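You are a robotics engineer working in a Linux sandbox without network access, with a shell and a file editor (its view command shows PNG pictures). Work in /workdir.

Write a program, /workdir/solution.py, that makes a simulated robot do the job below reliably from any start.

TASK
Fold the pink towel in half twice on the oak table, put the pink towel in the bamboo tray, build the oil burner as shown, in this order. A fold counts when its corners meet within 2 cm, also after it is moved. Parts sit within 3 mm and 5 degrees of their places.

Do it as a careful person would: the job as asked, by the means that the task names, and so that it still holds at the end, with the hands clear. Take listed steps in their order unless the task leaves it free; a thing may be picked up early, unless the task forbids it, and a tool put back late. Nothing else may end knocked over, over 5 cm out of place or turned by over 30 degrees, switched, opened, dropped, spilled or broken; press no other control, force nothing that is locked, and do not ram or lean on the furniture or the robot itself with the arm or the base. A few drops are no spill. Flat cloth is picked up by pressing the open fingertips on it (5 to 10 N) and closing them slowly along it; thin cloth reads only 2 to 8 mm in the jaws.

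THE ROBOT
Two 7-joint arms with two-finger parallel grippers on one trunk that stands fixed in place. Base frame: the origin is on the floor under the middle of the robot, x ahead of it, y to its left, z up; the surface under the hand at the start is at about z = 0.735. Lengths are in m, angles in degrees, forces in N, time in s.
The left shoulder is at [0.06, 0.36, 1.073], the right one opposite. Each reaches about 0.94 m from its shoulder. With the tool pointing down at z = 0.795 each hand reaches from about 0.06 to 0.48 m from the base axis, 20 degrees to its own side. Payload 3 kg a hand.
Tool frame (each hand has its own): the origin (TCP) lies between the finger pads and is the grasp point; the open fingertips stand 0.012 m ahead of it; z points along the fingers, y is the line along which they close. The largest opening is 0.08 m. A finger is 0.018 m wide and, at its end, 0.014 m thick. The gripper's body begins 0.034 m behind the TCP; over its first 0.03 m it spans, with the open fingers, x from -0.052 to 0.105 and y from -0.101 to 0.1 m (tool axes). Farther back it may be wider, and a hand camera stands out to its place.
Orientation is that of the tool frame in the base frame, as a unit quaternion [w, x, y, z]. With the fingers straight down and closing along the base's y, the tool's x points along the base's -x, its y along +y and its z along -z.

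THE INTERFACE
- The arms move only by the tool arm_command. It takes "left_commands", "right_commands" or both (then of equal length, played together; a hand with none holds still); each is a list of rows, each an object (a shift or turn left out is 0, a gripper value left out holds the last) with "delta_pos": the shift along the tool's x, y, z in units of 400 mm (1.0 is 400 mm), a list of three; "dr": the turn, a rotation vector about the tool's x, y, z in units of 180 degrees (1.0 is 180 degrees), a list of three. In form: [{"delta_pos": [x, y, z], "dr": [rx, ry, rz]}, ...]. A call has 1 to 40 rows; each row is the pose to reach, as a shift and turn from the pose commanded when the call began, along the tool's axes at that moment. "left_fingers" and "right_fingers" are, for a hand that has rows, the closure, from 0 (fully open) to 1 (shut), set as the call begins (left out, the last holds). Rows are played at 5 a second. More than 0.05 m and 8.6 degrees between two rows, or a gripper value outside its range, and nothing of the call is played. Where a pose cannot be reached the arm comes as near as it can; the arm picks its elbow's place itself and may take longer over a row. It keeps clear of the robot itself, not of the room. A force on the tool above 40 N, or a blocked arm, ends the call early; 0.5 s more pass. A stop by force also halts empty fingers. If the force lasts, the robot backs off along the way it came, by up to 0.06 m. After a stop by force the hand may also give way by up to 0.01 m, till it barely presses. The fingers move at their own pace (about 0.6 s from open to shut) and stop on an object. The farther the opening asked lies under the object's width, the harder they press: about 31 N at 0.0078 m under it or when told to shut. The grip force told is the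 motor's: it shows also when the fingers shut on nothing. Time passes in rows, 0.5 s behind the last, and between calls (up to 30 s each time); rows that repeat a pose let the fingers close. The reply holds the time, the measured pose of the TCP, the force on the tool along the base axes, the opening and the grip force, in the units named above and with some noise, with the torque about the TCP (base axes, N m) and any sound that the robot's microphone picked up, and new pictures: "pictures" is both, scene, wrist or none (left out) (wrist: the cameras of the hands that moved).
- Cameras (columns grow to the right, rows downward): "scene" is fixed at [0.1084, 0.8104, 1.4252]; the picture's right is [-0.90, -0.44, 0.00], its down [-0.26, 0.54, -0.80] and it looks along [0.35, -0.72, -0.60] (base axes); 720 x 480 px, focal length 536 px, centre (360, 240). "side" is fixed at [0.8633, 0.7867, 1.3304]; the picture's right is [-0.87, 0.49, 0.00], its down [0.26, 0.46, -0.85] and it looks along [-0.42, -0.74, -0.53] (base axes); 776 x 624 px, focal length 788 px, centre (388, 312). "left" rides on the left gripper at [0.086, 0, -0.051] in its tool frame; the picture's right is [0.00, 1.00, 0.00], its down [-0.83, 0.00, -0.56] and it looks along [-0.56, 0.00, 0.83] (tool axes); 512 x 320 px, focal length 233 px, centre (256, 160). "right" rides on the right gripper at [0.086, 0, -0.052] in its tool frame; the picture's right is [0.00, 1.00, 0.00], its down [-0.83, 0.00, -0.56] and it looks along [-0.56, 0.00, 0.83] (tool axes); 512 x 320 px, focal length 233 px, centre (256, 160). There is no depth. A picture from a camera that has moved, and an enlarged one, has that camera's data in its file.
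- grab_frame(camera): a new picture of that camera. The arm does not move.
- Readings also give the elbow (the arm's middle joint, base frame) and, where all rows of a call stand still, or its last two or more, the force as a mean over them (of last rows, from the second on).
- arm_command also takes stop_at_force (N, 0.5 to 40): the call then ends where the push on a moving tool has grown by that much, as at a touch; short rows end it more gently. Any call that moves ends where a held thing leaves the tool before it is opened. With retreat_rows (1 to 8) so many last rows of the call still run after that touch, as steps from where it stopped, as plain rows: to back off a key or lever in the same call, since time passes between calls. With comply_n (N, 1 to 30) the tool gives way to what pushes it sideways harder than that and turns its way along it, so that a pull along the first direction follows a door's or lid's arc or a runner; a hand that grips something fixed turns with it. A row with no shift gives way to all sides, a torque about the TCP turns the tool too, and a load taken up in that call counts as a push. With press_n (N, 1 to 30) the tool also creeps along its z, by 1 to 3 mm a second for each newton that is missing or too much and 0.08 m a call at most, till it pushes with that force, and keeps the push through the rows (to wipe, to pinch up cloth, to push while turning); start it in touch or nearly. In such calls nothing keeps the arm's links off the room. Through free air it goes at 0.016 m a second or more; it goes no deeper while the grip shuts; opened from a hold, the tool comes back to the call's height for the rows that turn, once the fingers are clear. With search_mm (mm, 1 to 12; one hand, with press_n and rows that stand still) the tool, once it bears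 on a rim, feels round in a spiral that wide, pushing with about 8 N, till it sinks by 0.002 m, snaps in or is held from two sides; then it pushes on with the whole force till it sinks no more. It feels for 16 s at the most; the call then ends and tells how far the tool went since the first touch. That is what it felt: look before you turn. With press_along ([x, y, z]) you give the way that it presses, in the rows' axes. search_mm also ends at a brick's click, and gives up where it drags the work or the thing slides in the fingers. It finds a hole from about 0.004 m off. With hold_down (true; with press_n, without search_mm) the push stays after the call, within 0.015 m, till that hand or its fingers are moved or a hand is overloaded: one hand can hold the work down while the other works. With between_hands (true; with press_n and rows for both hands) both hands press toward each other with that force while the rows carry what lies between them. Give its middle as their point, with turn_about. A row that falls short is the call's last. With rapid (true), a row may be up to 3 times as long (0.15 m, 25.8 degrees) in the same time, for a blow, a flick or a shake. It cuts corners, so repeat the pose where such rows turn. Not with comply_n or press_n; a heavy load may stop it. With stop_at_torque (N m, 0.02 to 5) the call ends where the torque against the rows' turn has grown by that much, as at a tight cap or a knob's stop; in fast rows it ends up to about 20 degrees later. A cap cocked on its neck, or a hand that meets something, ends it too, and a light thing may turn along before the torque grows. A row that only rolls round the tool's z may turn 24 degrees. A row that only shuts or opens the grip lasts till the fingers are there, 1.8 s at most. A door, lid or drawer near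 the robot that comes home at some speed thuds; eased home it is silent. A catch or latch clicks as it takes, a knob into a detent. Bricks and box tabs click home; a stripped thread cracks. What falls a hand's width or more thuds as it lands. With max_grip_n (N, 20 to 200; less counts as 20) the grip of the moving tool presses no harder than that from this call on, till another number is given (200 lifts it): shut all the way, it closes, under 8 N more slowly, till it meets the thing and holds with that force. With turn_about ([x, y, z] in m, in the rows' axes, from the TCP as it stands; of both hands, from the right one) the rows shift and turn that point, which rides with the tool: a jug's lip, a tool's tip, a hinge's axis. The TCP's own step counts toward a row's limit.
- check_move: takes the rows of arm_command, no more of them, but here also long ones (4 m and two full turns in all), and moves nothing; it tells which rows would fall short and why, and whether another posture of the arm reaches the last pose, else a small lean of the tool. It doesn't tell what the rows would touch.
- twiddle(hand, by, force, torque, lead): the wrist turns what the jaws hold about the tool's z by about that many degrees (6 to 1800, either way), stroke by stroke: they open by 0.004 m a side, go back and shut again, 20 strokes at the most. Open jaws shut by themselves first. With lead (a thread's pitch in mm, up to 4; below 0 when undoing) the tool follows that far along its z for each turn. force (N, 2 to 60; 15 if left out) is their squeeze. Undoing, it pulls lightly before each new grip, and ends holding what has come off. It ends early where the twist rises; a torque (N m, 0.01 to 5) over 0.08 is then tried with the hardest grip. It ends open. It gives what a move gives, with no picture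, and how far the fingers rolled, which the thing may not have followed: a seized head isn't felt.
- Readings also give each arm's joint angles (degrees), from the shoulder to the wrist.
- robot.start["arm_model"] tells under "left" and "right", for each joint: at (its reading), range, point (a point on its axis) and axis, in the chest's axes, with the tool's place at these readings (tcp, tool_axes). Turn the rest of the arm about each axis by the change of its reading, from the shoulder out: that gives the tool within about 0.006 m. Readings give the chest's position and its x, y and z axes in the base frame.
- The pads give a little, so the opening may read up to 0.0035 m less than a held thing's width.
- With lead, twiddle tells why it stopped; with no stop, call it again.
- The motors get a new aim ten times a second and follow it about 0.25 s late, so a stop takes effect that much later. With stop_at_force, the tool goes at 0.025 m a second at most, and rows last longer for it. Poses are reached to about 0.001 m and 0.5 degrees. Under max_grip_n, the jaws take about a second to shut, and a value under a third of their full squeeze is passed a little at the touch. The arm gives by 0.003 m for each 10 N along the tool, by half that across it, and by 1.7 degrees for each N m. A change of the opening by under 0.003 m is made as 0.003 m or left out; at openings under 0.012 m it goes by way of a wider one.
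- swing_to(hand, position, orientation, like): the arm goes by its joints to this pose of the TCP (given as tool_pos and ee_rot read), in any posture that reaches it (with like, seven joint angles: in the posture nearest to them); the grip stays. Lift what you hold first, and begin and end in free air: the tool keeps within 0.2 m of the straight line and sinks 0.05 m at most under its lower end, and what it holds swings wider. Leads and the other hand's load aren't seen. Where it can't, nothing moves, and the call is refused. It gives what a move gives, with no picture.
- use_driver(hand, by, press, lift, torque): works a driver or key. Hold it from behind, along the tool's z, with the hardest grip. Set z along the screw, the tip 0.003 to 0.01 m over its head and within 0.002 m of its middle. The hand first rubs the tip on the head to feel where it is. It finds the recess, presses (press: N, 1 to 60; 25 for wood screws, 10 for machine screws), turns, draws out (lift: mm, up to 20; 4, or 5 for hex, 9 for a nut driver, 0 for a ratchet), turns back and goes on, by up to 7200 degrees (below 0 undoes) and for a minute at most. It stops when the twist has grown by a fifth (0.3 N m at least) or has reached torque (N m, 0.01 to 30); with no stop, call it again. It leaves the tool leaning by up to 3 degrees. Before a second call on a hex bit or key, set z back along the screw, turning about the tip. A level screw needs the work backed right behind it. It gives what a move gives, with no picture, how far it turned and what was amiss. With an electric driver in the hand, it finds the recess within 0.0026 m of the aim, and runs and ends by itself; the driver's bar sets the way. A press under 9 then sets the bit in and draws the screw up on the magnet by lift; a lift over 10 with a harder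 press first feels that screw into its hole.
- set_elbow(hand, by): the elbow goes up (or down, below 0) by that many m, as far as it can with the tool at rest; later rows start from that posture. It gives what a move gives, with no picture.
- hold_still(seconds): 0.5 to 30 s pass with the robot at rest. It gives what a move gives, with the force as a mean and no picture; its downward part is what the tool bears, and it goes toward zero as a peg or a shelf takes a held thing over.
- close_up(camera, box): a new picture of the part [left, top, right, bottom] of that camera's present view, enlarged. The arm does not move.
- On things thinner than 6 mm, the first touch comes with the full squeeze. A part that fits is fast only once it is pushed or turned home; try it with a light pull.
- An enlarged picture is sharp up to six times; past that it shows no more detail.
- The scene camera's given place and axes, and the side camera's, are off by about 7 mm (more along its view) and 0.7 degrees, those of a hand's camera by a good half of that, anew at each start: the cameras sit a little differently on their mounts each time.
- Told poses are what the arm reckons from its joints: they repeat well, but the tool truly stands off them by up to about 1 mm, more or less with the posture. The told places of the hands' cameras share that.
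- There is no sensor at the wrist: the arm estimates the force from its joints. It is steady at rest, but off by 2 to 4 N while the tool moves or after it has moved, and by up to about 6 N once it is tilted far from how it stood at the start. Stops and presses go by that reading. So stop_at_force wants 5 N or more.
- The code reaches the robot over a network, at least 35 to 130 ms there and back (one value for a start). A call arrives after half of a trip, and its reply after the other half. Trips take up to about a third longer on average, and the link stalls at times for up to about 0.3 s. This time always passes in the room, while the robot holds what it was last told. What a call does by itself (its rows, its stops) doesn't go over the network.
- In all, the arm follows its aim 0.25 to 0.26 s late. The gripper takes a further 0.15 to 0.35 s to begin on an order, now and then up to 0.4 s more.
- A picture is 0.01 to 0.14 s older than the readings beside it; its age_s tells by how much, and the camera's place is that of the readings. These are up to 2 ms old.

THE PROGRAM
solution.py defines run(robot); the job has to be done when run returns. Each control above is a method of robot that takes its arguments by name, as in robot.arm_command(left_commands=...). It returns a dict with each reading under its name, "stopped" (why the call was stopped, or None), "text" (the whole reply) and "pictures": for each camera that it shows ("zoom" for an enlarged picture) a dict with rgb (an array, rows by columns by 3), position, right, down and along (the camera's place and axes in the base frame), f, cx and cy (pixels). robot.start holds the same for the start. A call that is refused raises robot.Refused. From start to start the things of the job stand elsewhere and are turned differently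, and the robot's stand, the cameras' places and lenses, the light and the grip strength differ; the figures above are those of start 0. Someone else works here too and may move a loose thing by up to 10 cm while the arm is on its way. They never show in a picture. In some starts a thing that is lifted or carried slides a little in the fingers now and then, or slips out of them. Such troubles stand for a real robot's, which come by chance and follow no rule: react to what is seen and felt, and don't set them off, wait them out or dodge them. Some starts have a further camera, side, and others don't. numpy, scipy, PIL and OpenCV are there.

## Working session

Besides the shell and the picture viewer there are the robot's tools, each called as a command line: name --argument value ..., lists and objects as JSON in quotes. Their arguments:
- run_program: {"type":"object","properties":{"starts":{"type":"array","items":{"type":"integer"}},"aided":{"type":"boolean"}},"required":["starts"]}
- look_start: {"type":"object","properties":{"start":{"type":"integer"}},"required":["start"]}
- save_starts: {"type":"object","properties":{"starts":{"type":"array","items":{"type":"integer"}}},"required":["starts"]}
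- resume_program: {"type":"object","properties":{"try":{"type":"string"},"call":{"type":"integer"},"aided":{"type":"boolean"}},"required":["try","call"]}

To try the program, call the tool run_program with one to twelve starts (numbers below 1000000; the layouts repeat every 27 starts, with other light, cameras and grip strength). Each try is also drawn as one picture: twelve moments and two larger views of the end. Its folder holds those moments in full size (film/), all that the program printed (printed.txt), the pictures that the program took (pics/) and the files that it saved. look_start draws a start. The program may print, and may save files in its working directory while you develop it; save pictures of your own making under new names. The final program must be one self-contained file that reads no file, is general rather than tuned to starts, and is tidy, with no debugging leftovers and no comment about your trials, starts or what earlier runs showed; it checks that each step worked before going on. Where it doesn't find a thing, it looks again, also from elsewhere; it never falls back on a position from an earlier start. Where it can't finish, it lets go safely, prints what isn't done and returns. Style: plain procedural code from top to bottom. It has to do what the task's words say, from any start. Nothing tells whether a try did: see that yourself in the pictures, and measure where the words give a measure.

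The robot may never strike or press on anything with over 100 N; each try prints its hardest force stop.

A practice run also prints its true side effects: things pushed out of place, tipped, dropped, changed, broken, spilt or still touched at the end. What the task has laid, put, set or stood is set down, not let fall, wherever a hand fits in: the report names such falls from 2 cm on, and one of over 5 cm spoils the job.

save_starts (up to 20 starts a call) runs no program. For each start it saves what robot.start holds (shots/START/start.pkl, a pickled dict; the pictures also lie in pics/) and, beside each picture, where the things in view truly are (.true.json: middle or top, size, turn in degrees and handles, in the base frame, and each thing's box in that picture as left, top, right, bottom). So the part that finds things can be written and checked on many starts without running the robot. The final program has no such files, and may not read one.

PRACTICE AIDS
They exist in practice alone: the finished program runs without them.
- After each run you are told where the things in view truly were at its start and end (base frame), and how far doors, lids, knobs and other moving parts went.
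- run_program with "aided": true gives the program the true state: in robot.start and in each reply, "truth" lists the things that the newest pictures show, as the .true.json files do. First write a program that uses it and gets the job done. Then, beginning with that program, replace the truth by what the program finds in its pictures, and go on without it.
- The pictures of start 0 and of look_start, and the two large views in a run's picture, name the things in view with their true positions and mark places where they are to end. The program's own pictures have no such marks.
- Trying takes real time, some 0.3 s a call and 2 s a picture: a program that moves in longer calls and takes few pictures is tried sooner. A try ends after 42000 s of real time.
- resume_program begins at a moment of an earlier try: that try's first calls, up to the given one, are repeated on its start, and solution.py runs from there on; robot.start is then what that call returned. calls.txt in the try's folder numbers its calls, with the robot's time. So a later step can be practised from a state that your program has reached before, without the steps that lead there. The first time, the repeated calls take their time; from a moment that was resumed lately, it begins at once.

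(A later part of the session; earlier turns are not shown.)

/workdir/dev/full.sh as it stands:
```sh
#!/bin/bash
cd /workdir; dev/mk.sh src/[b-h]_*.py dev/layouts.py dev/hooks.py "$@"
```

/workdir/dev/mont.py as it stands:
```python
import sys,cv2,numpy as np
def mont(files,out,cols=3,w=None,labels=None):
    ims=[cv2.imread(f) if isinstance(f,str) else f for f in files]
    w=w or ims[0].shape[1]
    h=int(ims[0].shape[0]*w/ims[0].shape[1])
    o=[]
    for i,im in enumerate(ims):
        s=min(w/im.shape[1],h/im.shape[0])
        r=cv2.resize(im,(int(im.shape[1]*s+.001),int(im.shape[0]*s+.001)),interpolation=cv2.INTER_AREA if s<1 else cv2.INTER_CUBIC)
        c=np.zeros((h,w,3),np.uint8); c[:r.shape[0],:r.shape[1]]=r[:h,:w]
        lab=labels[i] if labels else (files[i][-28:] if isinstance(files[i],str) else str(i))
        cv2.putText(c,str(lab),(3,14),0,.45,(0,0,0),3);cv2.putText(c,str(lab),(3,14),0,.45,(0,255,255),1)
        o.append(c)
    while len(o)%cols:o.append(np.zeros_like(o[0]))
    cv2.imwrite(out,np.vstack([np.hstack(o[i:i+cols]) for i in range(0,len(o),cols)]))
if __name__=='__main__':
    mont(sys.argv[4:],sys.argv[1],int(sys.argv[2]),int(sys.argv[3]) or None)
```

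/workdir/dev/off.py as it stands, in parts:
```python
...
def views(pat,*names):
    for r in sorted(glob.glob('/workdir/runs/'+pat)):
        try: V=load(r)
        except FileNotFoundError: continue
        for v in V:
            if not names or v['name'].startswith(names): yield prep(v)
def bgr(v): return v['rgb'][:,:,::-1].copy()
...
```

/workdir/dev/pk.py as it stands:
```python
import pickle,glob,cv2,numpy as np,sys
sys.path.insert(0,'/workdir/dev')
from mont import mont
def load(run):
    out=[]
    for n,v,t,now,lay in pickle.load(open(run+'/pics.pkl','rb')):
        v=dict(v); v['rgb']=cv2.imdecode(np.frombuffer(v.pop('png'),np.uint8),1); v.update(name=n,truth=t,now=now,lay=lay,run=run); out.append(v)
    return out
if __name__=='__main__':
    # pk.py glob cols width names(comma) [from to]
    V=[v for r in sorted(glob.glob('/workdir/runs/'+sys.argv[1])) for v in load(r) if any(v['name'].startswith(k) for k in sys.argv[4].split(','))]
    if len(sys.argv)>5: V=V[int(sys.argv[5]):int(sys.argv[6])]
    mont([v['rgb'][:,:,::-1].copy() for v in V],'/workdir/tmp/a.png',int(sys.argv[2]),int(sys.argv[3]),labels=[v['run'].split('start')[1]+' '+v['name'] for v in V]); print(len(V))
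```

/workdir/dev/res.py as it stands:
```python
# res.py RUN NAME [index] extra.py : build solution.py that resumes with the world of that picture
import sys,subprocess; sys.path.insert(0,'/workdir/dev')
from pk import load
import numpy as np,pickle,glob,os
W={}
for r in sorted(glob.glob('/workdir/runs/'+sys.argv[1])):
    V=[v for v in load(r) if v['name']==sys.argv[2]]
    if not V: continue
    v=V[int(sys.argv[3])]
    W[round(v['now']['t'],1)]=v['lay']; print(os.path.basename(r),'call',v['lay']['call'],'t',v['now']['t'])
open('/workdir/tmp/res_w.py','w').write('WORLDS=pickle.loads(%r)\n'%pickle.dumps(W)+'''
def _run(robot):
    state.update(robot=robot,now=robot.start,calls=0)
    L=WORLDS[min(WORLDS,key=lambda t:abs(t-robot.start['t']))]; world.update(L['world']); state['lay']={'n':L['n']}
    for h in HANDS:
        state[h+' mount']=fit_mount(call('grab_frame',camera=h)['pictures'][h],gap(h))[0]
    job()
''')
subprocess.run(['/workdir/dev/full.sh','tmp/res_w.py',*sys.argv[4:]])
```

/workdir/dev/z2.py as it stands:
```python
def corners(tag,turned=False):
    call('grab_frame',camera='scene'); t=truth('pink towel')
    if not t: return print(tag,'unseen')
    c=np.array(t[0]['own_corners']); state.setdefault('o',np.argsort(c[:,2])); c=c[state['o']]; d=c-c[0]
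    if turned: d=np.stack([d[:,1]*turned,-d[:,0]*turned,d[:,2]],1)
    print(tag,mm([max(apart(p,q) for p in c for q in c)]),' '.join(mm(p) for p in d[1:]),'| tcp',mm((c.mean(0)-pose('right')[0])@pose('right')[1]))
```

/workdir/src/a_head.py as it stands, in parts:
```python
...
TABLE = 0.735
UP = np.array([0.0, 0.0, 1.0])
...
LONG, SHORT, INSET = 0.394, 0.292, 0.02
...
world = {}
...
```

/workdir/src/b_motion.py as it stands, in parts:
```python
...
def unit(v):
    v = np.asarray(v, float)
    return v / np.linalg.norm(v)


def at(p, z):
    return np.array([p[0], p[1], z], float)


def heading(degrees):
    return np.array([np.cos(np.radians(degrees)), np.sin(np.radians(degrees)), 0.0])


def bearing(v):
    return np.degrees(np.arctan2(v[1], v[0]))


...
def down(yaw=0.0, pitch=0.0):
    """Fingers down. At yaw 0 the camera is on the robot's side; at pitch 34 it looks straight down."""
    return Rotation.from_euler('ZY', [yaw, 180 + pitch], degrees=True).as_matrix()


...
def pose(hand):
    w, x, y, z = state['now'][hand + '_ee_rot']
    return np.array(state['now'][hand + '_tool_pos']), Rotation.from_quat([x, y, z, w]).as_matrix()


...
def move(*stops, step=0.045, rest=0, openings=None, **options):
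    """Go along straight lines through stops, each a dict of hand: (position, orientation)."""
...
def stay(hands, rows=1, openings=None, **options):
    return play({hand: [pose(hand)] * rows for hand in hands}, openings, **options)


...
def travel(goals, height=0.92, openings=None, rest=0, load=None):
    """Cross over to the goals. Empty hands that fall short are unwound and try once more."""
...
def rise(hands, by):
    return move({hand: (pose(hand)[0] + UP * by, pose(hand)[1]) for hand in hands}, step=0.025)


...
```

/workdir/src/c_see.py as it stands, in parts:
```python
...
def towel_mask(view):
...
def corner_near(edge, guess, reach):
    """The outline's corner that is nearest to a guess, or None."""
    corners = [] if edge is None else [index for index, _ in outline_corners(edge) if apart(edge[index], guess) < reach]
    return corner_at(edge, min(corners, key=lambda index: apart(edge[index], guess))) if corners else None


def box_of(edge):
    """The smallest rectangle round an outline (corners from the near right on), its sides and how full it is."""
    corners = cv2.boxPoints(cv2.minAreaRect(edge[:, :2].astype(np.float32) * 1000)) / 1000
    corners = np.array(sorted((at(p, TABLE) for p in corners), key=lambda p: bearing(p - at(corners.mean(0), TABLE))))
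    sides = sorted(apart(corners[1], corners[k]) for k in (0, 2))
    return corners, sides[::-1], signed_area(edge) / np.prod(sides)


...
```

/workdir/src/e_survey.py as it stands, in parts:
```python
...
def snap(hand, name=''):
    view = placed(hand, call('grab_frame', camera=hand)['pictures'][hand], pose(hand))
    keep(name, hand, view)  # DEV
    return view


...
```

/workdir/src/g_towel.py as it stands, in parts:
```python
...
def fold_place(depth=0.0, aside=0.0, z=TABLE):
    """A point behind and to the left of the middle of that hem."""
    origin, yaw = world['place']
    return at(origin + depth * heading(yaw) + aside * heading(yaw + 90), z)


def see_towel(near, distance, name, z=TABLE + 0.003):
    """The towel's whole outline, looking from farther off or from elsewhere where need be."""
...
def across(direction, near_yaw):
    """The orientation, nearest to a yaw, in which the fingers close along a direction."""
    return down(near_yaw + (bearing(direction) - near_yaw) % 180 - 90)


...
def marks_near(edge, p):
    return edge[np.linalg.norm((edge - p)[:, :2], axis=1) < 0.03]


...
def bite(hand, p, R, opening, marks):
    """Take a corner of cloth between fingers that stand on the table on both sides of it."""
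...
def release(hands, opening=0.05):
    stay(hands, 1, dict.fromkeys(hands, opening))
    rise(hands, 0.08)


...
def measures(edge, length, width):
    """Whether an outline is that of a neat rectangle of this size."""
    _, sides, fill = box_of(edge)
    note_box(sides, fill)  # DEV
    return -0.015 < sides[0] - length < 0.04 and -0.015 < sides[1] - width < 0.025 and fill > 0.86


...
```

```bash
cd /workdir && cat runs/04[01]_*/log.txt | grep -v "PACKET\|END\|^open"| cut -c1-150; python3 dev/pk.py '04[01]_*' 4 400 hover,tray
```

```text
before 14 -1,0,6 -1,-10,10 3,3,19 | tcp 43,-103,205
  r shift 0,1 (0.5) @14 edge gap 14.9 z 757
up 40 -19,-4,11 -27,-17,14 -40,1,19 | tcp 72,3,123
over 46 -24,-2,11 -38,-13,16 -46,4,23 | tcp 67,12,124
down 49 -30,2,1 -26,-12,2 -49,2,11 | tcp 84,52,34
@25 TRAY spread 64 : -1,-31,0 4,33,0 -15,1,1 | centre-tray 7,-15
  box 203,155 fill 0.92
after 64 -31,1,0 -32,-14,1 -64,5,0 | tcp 50,23,270
before 18 3,1,6 -5,-4,13 13,-1,20 | tcp 38,-97,204
  r shift 2,-0 (0.3) @14 edge gap 11.2 z 758
up 50 1,-15,41 -13,-30,41 -43,-26,58 | tcp 80,-3,117
over 55 -5,-18,41 -21,-33,40 -50,-23,57 | tcp 81,-7,120
down 29 29,0,6 22,-7,13 23,7,20 | tcp 101,74,27
@25 TRAY spread 29 : -1,-29,6 -7,-21,13 7,-23,21 | centre-tray -2,-7
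  box 206,169 fill 0.83
after 29 29,-1,6 21,-7,13 23,7,21 | tcp 72,43,266
4
```

View /workdir/tmp/a.png

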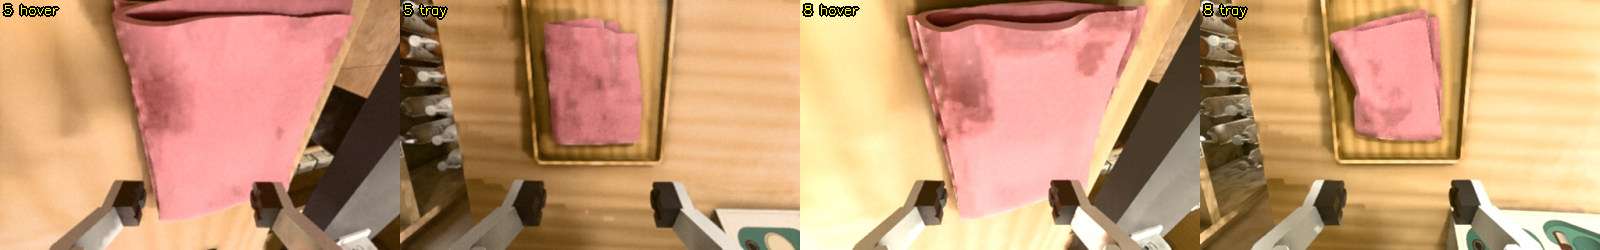

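```bash
cd /workdir && cat > dev/z3.py <<'E'
def take(depth,opening):
    edge = see_towel(fold_place(0.05, -0.07), 0.27, 'packet', TABLE + 0.012)
    tip, ahead, behind = corner_near(edge, box_of(edge)[0][0], 0.05)
    inward = unit(ahead + behind)
    p, R = at(tip + depth * inward, 0.748), across(np.cross(inward, UP), bearing(inward))
    bite('right', p, R, opening, marks_near(edge, tip)); corners('held'); snap('right','top'); return pose('right')[0],R,inward
def job():
    hand, (centre, _) = 'right', world['bamboo']; corners('before')
    p,R,inward=take(0.031,0.08)
    move({hand: (at(p, 0.795), R)}, {hand: (at(p, 0.765), R)}, step=0.01); release([hand],0.07); corners('after bite only')
    p,R,inward=take(0.031,0.08)
    move({hand: (at(p, 0.785), R)}, step=0.01)
    P=p+0.135*inward; b=bearing(inward)
    move(*({hand: (at(P-0.135*heading(b+a), 0.785), down(b+a))} for a in (15,30,45)), step=0.012); corners('pivoted'); snap(hand,'top')
    way = ((-0.04, 0.08, 0.815, 100), (-0.02, 0.01, 0.815, 115), (0.02, -0.035, 0.8, 135), (0.08, -0.05, 0.785, 145))
    move(*({hand: (at(centre + (x, y, 0), z), down(yaw))} for x, y, z, yaw in way), step=0.012); corners('dragged',1); snap(hand,'top')
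    p,R=pose(hand); move({hand:(at(p,0.76),R)},step=0.008)
    stay([hand], 1, {hand: 0.08}); corners('open',1); snap(hand,'top'); rise([hand], 0.08)
    measures(see_towel(world['bamboo'][0], 0.3, 'tray', TABLE + 0.017), LONG / 2, SHORT / 2); corners('after',1)
E
python3 dev/res.py '030_start[258]' packet -1 dev/z2.py dev/z3.py >/dev/null
```

```text
(no output)
```

resume_program --try "030_start2" --call 130 --aided true

```text
start 2: the program ran to its end; ended at 308 s after 48 calls; force stops 0; side effects: none; picture: runs/042_start2/film.png
truly, at the start (base frame, m): pink towel middle [0.55, -0.074, 0.754], its own corners [[0.551, -0.006, 0.738], [0.428, -0.101, 0.738], [0.634, -0.185, 0.74], [0.641, 0.035, 0.741]], 34% lying open; oak table top [0.685, -0.09, 0.735], turned -90.0 degrees; bamboo tray top [0.545, -0.435, 0.74], turned -90.0 degrees; burner base middle [0.613, 0.245, 0.746], turned -90.0 degrees; unlit tealight middle [0.49, 0.094, 0.743], turned -142.0 degrees; burner chimney middle [0.748, 0.223, 0.769], turned -14.0 degrees; oil dish middle [0.482, 0.295, 0.749], turned 95.0 degrees; geranium oil bottle middle [0.432, 0.41, 0.765], turned -139.0 degrees; geranium oil bottle middle [0.462, 0.034, 0.765], turned 160.0 degrees; burner parts tray middle [0.535, 0.255, 0.739], turned -90.0 degrees; bamboo tray middle [0.545, -0.435, 0.745], turned -90.0 degrees; oil burner leaflet middle [0.824, -0.043, 0.868], turned -93.0 degrees
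truly, at the end (base frame, m): pink towel middle [0.561, -0.424, 0.756], its own corners [[0.658, -0.494, 0.748], [0.649, -0.495, 0.748], [0.649, -0.493, 0.743], [0.65, -0.499, 0.766]], 24% lying open; oak table top [0.685, -0.09, 0.735], turned -90.0 degrees; bamboo tray top [0.545, -0.435, 0.74], turned -90.0 degrees; burner base middle [0.613, 0.245, 0.746], turned -90.0 degrees; unlit tealight middle [0.486, 0.188, 0.747], turned 8.0 degrees; burner chimney middle [0.748, 0.223, 0.769], turned -14.0 degrees; oil dish middle [0.482, 0.295, 0.749], turned 95.0 degrees; geranium oil bottle middle [0.432, 0.41, 0.765], turned -139.0 degrees; geranium oil bottle middle [0.526, 0.387, 0.765], turned 160.0 degrees; bamboo tray middle [0.545, -0.435, 0.745], turned -90.0 degrees; burner parts tray middle [0.535, 0.255, 0.739], turned -90.0 degrees
truly, parts that move: foot soak pump slides from 0 (shut) to 13 (open) mm: -0 at the start, -0 to -0 on the way, -0 at the end; tan lotion pump slides from 0 (shut) to 13 (open) mm: -0 at the start, -0 to -0 on the way, -0 at the end
```

```bash
cd /workdir && d=$(ls -d runs/* | tail -1); cat $d/log.txt | grep -v "PACKET\|END"| cut -c1-150; python3 dev/pk.py $(basename $d) 3 400 top,tray
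```

```text
before 4 2,2,6 -1,-1,12 3,0,22 | tcp 45,-88,207
  r shift -4,2 (0.7)    r [47, 22, -15, 156, 59, 6, -68] @14 bite gap 10.7 z 750
held 15 -7,12,14 -1,-2,22 3,6,39 | tcp 24,-2,-6
after bite only 9 5,-3,6 3,-8,11 4,-3,20 | tcp 38,-20,96
  r shift -2,3 (1.1)    r [48, 23, -19, 155, 66, 8, -81] @31 bite gap 8.9 z 747
held 10 -2,7,6 -6,-2,22 -2,6,37 | tcp 19,-0,-7
pivoted 9 -7,5,6 -5,-3,22 -4,6,40 | tcp 18,1,-7
dragged 9 -1,6,6 -5,-1,21 0,6,36 | tcp 17,0,-7
open 11 -2,2,8 -2,-9,10 -3,-3,27 | tcp 24,-6,7
@47 TRAY spread 9 : 9,-1,5 0,-2,5 1,-6,23 | centre-tray 15,12
  box 207,154 fill 0.90
after 9 -2,-0,5 -1,-9,5 -6,-1,23 | tcp -123,-60,194
6
```

View /workdir/tmp/a.png

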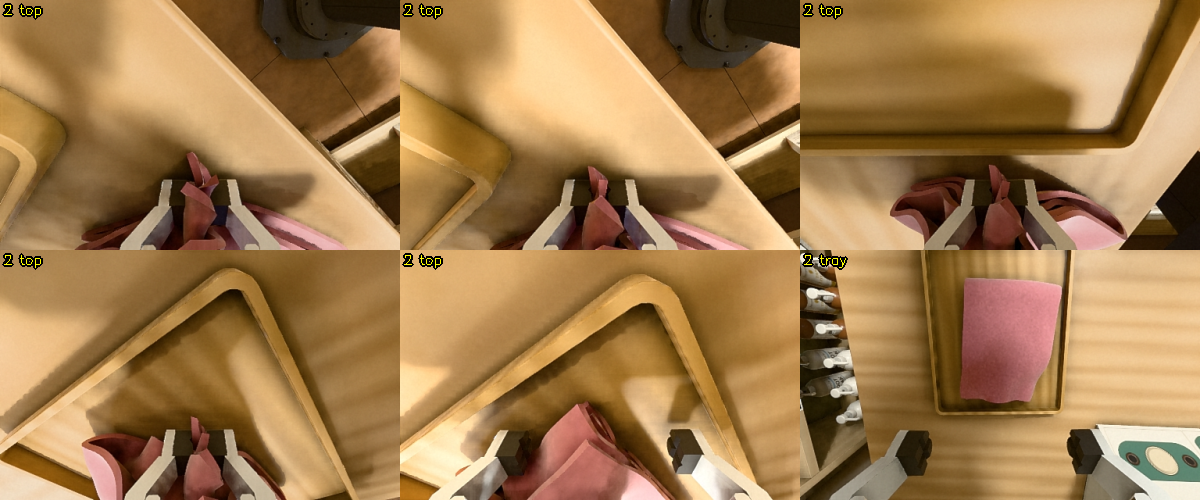

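```bash
cd /workdir && python3 - <<'E'
s=open('dev/z3.py').read()
a=s.index("    p,R,inward=take(0.031,0.08)\n    move({hand: (at(p, 0.795)"); b=s.index("    p,R,inward=take(0.031,0.08)\n    move({hand: (at(p, 0.785)")
s=s[:a]+s[b:]
s=s.replace("; snap(hand,'top')","").replace("; snap('right','top')","").replace("(0.08, -0.05, 0.785, 145)","(0.075, -0.058, 0.785, 145)").replace("(0.02, -0.035, 0.8, 135)","(0.015, -0.045, 0.8, 135)")
open('dev/z3.py','w').write(s)
E
python3 dev/res.py '030_start*' packet -1 dev/z2.py dev/z3.py
```

```text
030_start14 call 285 t 543.6
030_start2 call 130 t 248.6
030_start5 call 124 t 229.8
030_start8 call 159 t 307.6
```

resume_program --try "030_start5" --call 124 --aided true

```text
start 5: the program ran to its end; ended at 265 s after 27 calls; force stops 0; side effects: none; picture: runs/043_start5/film.png
truly, at the start (base frame, m): pink towel middle [0.576, -0.082, 0.755], its own corners [[0.574, -0.012, 0.738], [0.458, -0.119, 0.738], [0.675, -0.184, 0.74], [0.64, 0.035, 0.738]], 32% lying open; oak table top [0.685, -0.09, 0.735], turned -90.0 degrees; bamboo tray top [0.545, -0.435, 0.74], turned -90.0 degrees; burner base middle [0.663, 0.135, 0.746], turned -102.0 degrees; unlit tealight middle [0.378, 0.168, 0.743], turned -67.0 degrees; burner chimney middle [0.425, 0.45, 0.769], turned -5.0 degrees; oil dish middle [0.643, 0.396, 0.745], turned 69.0 degrees; geranium oil bottle middle [0.588, 0.144, 0.769], turned 2.0 degrees; geranium oil bottle middle [0.46, 0.334, 0.765], turned -103.0 degrees; burner parts tray middle [0.589, 0.161, 0.739], turned -102.0 degrees; bamboo tray middle [0.545, -0.435, 0.745], turned -90.0 degrees; oil burner leaflet middle [0.888, 0.007, 0.868], turned -91.0 degrees
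truly, at the end (base frame, m): pink towel middle [0.553, -0.44, 0.755], its own corners [[0.664, -0.496, 0.752], [0.653, -0.5, 0.752], [0.647, -0.507, 0.747], [0.644, -0.503, 0.766]], 24% lying open; oak table top [0.685, -0.09, 0.735], turned -90.0 degrees; bamboo tray top [0.545, -0.435, 0.74], turned -90.0 degrees; burner base middle [0.665, 0.132, 0.746], turned -100.0 degrees; unlit tealight middle [0.378, 0.168, 0.743], turned -67.0 degrees; burner chimney middle [0.425, 0.45, 0.769], turned -5.0 degrees; oil dish middle [0.643, 0.396, 0.745], turned 69.0 degrees; geranium oil bottle middle [0.584, 0.225, 0.769], turned 5.0 degrees; geranium oil bottle middle [0.46, 0.334, 0.765], turned -103.0 degrees; bamboo tray middle [0.545, -0.435, 0.745], turned -90.0 degrees; till cash key middle [0.259, 0.637, 1.074], slid to -0.0 (shut 0.0, open 0.002); till void key middle [0.259, 0.706, 1.096], slid to -0.0 (shut 0.0, open 0.002)
truly, parts that move: till cash key slides from 0 (shut) to 2 (open) mm: -0 at the start, -0 to -0 on the way, -0 at the end; till void key slides from 0 (shut) to 2 (open) mm: -0 at the start, -0 to -0 on the way, -0 at the end
```

resume_program --try "030_start8" --call 159 --aided true

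```text
start 8: the program ran to its end; ended at 345 s after 27 calls; force stops 0; side effects: none; picture: runs/044_start8/film.png
truly, at the start (base frame, m): pink towel middle [0.531, -0.011, 0.754], its own corners [[0.498, 0.057, 0.738], [0.431, -0.084, 0.738], [0.66, -0.074, 0.739], [0.541, 0.123, 0.738]], 33% lying open; oak table top [0.635, -0.04, 0.735], turned -90.0 degrees; bamboo tray top [0.495, -0.385, 0.74], turned -90.0 degrees; burner base middle [0.563, 0.295, 0.746], turned -90.0 degrees; unlit tealight middle [0.483, 0.228, 0.747], turned -147.0 degrees; burner chimney middle [0.391, 0.335, 0.773], turned -169.0 degrees; oil dish middle [0.396, 0.109, 0.745], turned 22.0 degrees; geranium oil bottle middle [0.681, 0.257, 0.765], turned 138.0 degrees; geranium oil bottle middle [0.33, 0.258, 0.765], turned 41.0 degrees; burner parts tray middle [0.485, 0.305, 0.739], turned -90.0 degrees; oil burner leaflet middle [0.848, -0.075, 0.868], turned -93.0 degrees; bamboo tray middle [0.495, -0.385, 0.745], turned -90.0 degrees
truly, at the end (base frame, m): pink towel middle [0.506, -0.39, 0.751], its own corners [[0.616, -0.451, 0.754], [0.61, -0.444, 0.748], [0.604, -0.448, 0.744], [0.604, -0.445, 0.762]], 27% lying open; oak table top [0.635, -0.04, 0.735], turned -90.0 degrees; bamboo tray top [0.495, -0.385, 0.74], turned -90.0 degrees; burner base middle [0.563, 0.295, 0.746], turned -90.0 degrees; unlit tealight middle [0.483, 0.228, 0.747], turned -147.0 degrees; burner chimney middle [0.391, 0.335, 0.773], turned -169.0 degrees; oil dish middle [0.396, 0.241, 0.749], turned -68.0 degrees; geranium oil bottle middle [0.677, 0.283, 0.765], turned 138.0 degrees; geranium oil bottle middle [0.396, 0.443, 0.765], turned 91.0 degrees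; bamboo tray middle [0.495, -0.385, 0.745], turned -90.0 degrees; burner parts tray middle [0.485, 0.305, 0.739], turned -90.0 degrees; oil burner leaflet middle [0.848, -0.075, 0.868], turned -93.0 degrees; face scrub tube middle [0.564, -0.812, 1.125], turned -179.0 degrees
```

resume_program --try "030_start2" --call 130 --aided true

```text
start 2: the program ran to its end; ended at 285 s after 27 calls; force stops 0; side effects: none; picture: runs/045_start2/film.png
truly, at the start (base frame, m): pink towel middle [0.55, -0.074, 0.754], its own corners [[0.551, -0.006, 0.738], [0.428, -0.101, 0.738], [0.634, -0.185, 0.74], [0.641, 0.035, 0.741]], 34% lying open; oak table top [0.685, -0.09, 0.735], turned -90.0 degrees; bamboo tray top [0.545, -0.435, 0.74], turned -90.0 degrees; burner base middle [0.613, 0.245, 0.746], turned -90.0 degrees; unlit tealight middle [0.49, 0.094, 0.743], turned -142.0 degrees; burner chimney middle [0.748, 0.223, 0.769], turned -14.0 degrees; oil dish middle [0.482, 0.295, 0.749], turned 95.0 degrees; geranium oil bottle middle [0.432, 0.41, 0.765], turned -139.0 degrees; geranium oil bottle middle [0.462, 0.034, 0.765], turned 160.0 degrees; burner parts tray middle [0.535, 0.255, 0.739], turned -90.0 degrees; bamboo tray middle [0.545, -0.435, 0.745], turned -90.0 degrees; oil burner leaflet middle [0.824, -0.043, 0.868], turned -93.0 degrees
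truly, at the end (base frame, m): pink towel middle [0.553, -0.446, 0.757], its own corners [[0.659, -0.509, 0.762], [0.653, -0.505, 0.757], [0.648, -0.506, 0.743], [0.647, -0.51, 0.771]], 23% lying open; oak table top [0.685, -0.09, 0.735], turned -90.0 degrees; bamboo tray top [0.545, -0.435, 0.74], turned -90.0 degrees; burner base middle [0.613, 0.245, 0.746], turned -90.0 degrees; unlit tealight middle [0.486, 0.188, 0.747], turned 8.0 degrees; burner chimney middle [0.748, 0.223, 0.769], turned -14.0 degrees; oil dish middle [0.482, 0.295, 0.749], turned 95.0 degrees; geranium oil bottle middle [0.432, 0.41, 0.765], turned -139.0 degrees; geranium oil bottle middle [0.526, 0.387, 0.765], turned 160.0 degrees; bamboo tray middle [0.545, -0.435, 0.745], turned -90.0 degrees; burner parts tray middle [0.535, 0.255, 0.739], turned -90.0 degrees
truly, parts that move: foot soak pump slides from 0 (shut) to 13 (open) mm: -0 at the start, -0 to -0 on the way, -0 at the end; tan lotion pump slides from 0 (shut) to 13 (open) mm: -0 at the start, -0 to -0 on the way, -0 at the end
```

```bash
cd /workdir && cat runs/04[345]_*/log.txt | grep -v "PACKET\|END"| cut -c1-150; python3 dev/pk.py '04[345]_*' 3 400 tray
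```

```text
before 14 -1,0,6 -1,-10,10 3,3,19 | tcp 41,-105,205
  r shift -2,1 (1.3)    r [34, 21, -6, 157, 49, 3, -64] @14 bite gap 11.4 z 750
held 14 -3,5,0 -4,-6,10 4,6,29 | tcp 23,2,-12
pivoted 18 -5,3,7 -1,-4,12 -2,14,31 | tcp 22,4,-13
dragged 19 -3,4,10 -3,-3,12 5,14,30 | tcp 21,4,-14
open 20 6,-6,6 9,-17,6 4,2,20 | tcp 32,-8,4
@26 TRAY spread 21 : 17,11,5 6,7,5 -3,4,19 | centre-tray 7,-8
  box 211,154 fill 0.86
after 21 7,-6,5 11,-17,5 4,3,19 | tcp -123,-70,191
before 18 3,1,6 -5,-4,13 13,-1,20 | tcp 35,-95,204
  r shift 1,3 (0.5) @14 bite gap 12.4 z 752
held 18 7,-4,6 -1,-7,18 12,6,32 | tcp 24,-3,-10
pivoted 19 5,1,9 4,-7,20 3,12,32 | tcp 24,-3,-9
dragged 17 5,-2,10 2,-7,22 11,8,33 | tcp 23,-4,-9
open 16 4,-2,5 -1,-10,9 12,-0,20 | tcp 27,-16,2
@26 TRAY spread 13 : 6,4,4 12,-3,10 0,3,18 | centre-tray 8,-6
  box 210,156 fill 0.92
after 13 4,-6,4 -3,-12,10 3,-0,18 | tcp -126,-63,191
before 4 2,2,6 -1,-1,12 3,0,22 | tcp 45,-88,207
  r shift -3,1 (0.7)    r [47, 22, -15, 156, 58, 6, -68] @14 bite gap 10.7 z 751
held 11 -5,6,15 -4,-1,22 2,8,40 | tcp 25,-2,-6
pivoted 11 -11,1,21 -8,-3,28 -8,6,48 | tcp 24,-1,-7
dragged 15 -8,2,33 -9,-7,36 -7,8,55 | tcp 18,-2,-6
open 14 -1,-4,18 -4,-11,23 -7,3,33 | tcp 32,-3,-2
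@26 TRAY spread 12 : 5,1,14 11,-3,19 -1,-4,28 | centre-tray 7,-10
  box 208,153 fill 0.85
after 12 1,-5,14 -3,-11,19 -4,1,28 | tcp -122,-70,187
3
```

View /workdir/tmp/a.png

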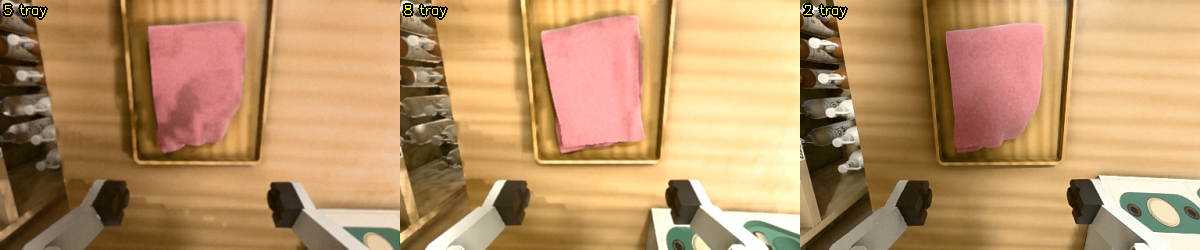

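```bash
cd /workdir && cat > dev/z3.py <<'E'
def job():
    hand, (centre, _) = 'right', world['bamboo']; corners('before')
    edge = see_towel(fold_place(0.05, -0.07), 0.27, 'packet', TABLE + 0.012)
    travel({'left':(at(centre+(0.16,0.36,0),0.9),down(-110,-22))},1.0,{'left':.08})
    tip, ahead, behind = corner_near(edge, box_of(edge)[0][0], 0.05)
    inward = unit(ahead + behind)
    p, R = at(tip + 0.031 * inward, 0.748), across(np.cross(inward, UP), bearing(inward))
    bite('right', p, R, 0.08, marks_near(edge, tip)); snap('left','top'); p=pose(hand)[0]
    move({hand: (at(p, 0.785), R)}, step=0.01); snap('left','top')
    P=p+0.135*inward; b=bearing(inward)
    for a in (22,45): move({hand: (at(P-0.135*heading(b+a), 0.785), down(b+a))}, step=0.012); snap('left','top')
    way = ((-0.04, 0.08, 0.815, 100), (-0.03, 0.045, 0.815, 107), (-0.02, 0.01, 0.815, 115), (0.015, -0.045, 0.8, 135), (0.075, -0.058, 0.785, 145))
    for x, y, z, yaw in way: move({hand: (at(centre + (x, y, 0), z), down(yaw))}, step=0.012); snap('left','top')
    p,R=pose(hand); move({hand:(at(p,0.76),R)},step=0.008)
    stay([hand], 1, {hand: 0.08}); rise([hand], 0.08); snap('left','top'); corners('after',1)
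E
cat > dev/crop.py <<'E'
import sys; sys.path.insert(0,'/workdir/dev')
from off import *
ims=[]
for v in views(sys.argv[1],'top'):
    m=towel_mask(v); r,c=np.nonzero(m); x,y=(int(np.clip(c.mean(),110,402)),int(np.clip(r.mean(),75,245))) if len(r) else (256,160)
    ims.append(bgr(v)[y-75:y+75,x-110:x+110])
mont(ims,'/workdir/tmp/a.png',int(sys.argv[2]),int(sys.argv[3]))
E
python3 dev/res.py '030_start*' packet -1 dev/z2.py dev/z3.py >/dev/null
```

```text
(no output)
```

resume_program --try "030_start2" --call 130 --aided true

```text
start 2: the program ran to its end; ended at 289 s after 37 calls; force stops 0; side effects: none; picture: runs/046_start2/film.png
truly, at the start (base frame, m): pink towel middle [0.55, -0.074, 0.754], its own corners [[0.551, -0.006, 0.738], [0.428, -0.101, 0.738], [0.634, -0.185, 0.74], [0.641, 0.035, 0.741]], 34% lying open; oak table top [0.685, -0.09, 0.735], turned -90.0 degrees; bamboo tray top [0.545, -0.435, 0.74], turned -90.0 degrees; burner base middle [0.613, 0.245, 0.746], turned -90.0 degrees; unlit tealight middle [0.49, 0.094, 0.743], turned -142.0 degrees; burner chimney middle [0.748, 0.223, 0.769], turned -14.0 degrees; oil dish middle [0.482, 0.295, 0.749], turned 95.0 degrees; geranium oil bottle middle [0.432, 0.41, 0.765], turned -139.0 degrees; geranium oil bottle middle [0.462, 0.034, 0.765], turned 160.0 degrees; burner parts tray middle [0.535, 0.255, 0.739], turned -90.0 degrees; bamboo tray middle [0.545, -0.435, 0.745], turned -90.0 degrees; oil burner leaflet middle [0.824, -0.043, 0.868], turned -93.0 degrees
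truly, at the end (base frame, m): pink towel middle [0.552, -0.446, 0.757], its own corners [[0.654, -0.506, 0.767], [0.648, -0.505, 0.762], [0.643, -0.51, 0.743], [0.643, -0.511, 0.78]], 23% lying open; oak table top [0.685, -0.09, 0.735], turned -90.0 degrees; burner base middle [0.613, 0.245, 0.746], turned -90.0 degrees; unlit tealight middle [0.486, 0.188, 0.747], turned 8.0 degrees; burner chimney middle [0.748, 0.223, 0.769], turned -14.0 degrees; oil dish middle [0.482, 0.295, 0.749], turned 95.0 degrees; geranium oil bottle middle [0.432, 0.41, 0.765], turned -139.0 degrees; geranium oil bottle middle [0.526, 0.387, 0.765], turned 160.0 degrees; bamboo tray middle [0.545, -0.435, 0.745], turned -90.0 degrees; oil burner leaflet middle [0.824, -0.043, 0.868], turned -93.0 degrees; rose toner bottle middle [0.635, -0.865, 0.832], turned 142.0 degrees; rose toner bottle middle [0.558, -0.863, 0.832], turned 167.0 degrees; rose toner bottle middle [0.706, -0.867, 0.832], turned 168.0 degrees; hand cream tube middle [0.46, -0.857, 0.812], turned -178.0 degrees; rose toner bottle middle [0.78, -0.863, 0.832], turned -171.0 degrees; burner parts tray middle [0.535, 0.255, 0.739], turned -90.0 degrees
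truly, parts that move: foot soak pump slides from 0 (shut) to 13 (open) mm: -0 at the start, -0 to -0 on the way, -0 at the end
```

```bash
cd /workdir && tail -2 runs/046_*/log.txt; python3 dev/crop.py '046_*' 5 380
```

```text
after 12 5,-5,19 4,-11,24 -1,-0,37 | tcp 29,-4,76
END t 289.1 calls 37
```

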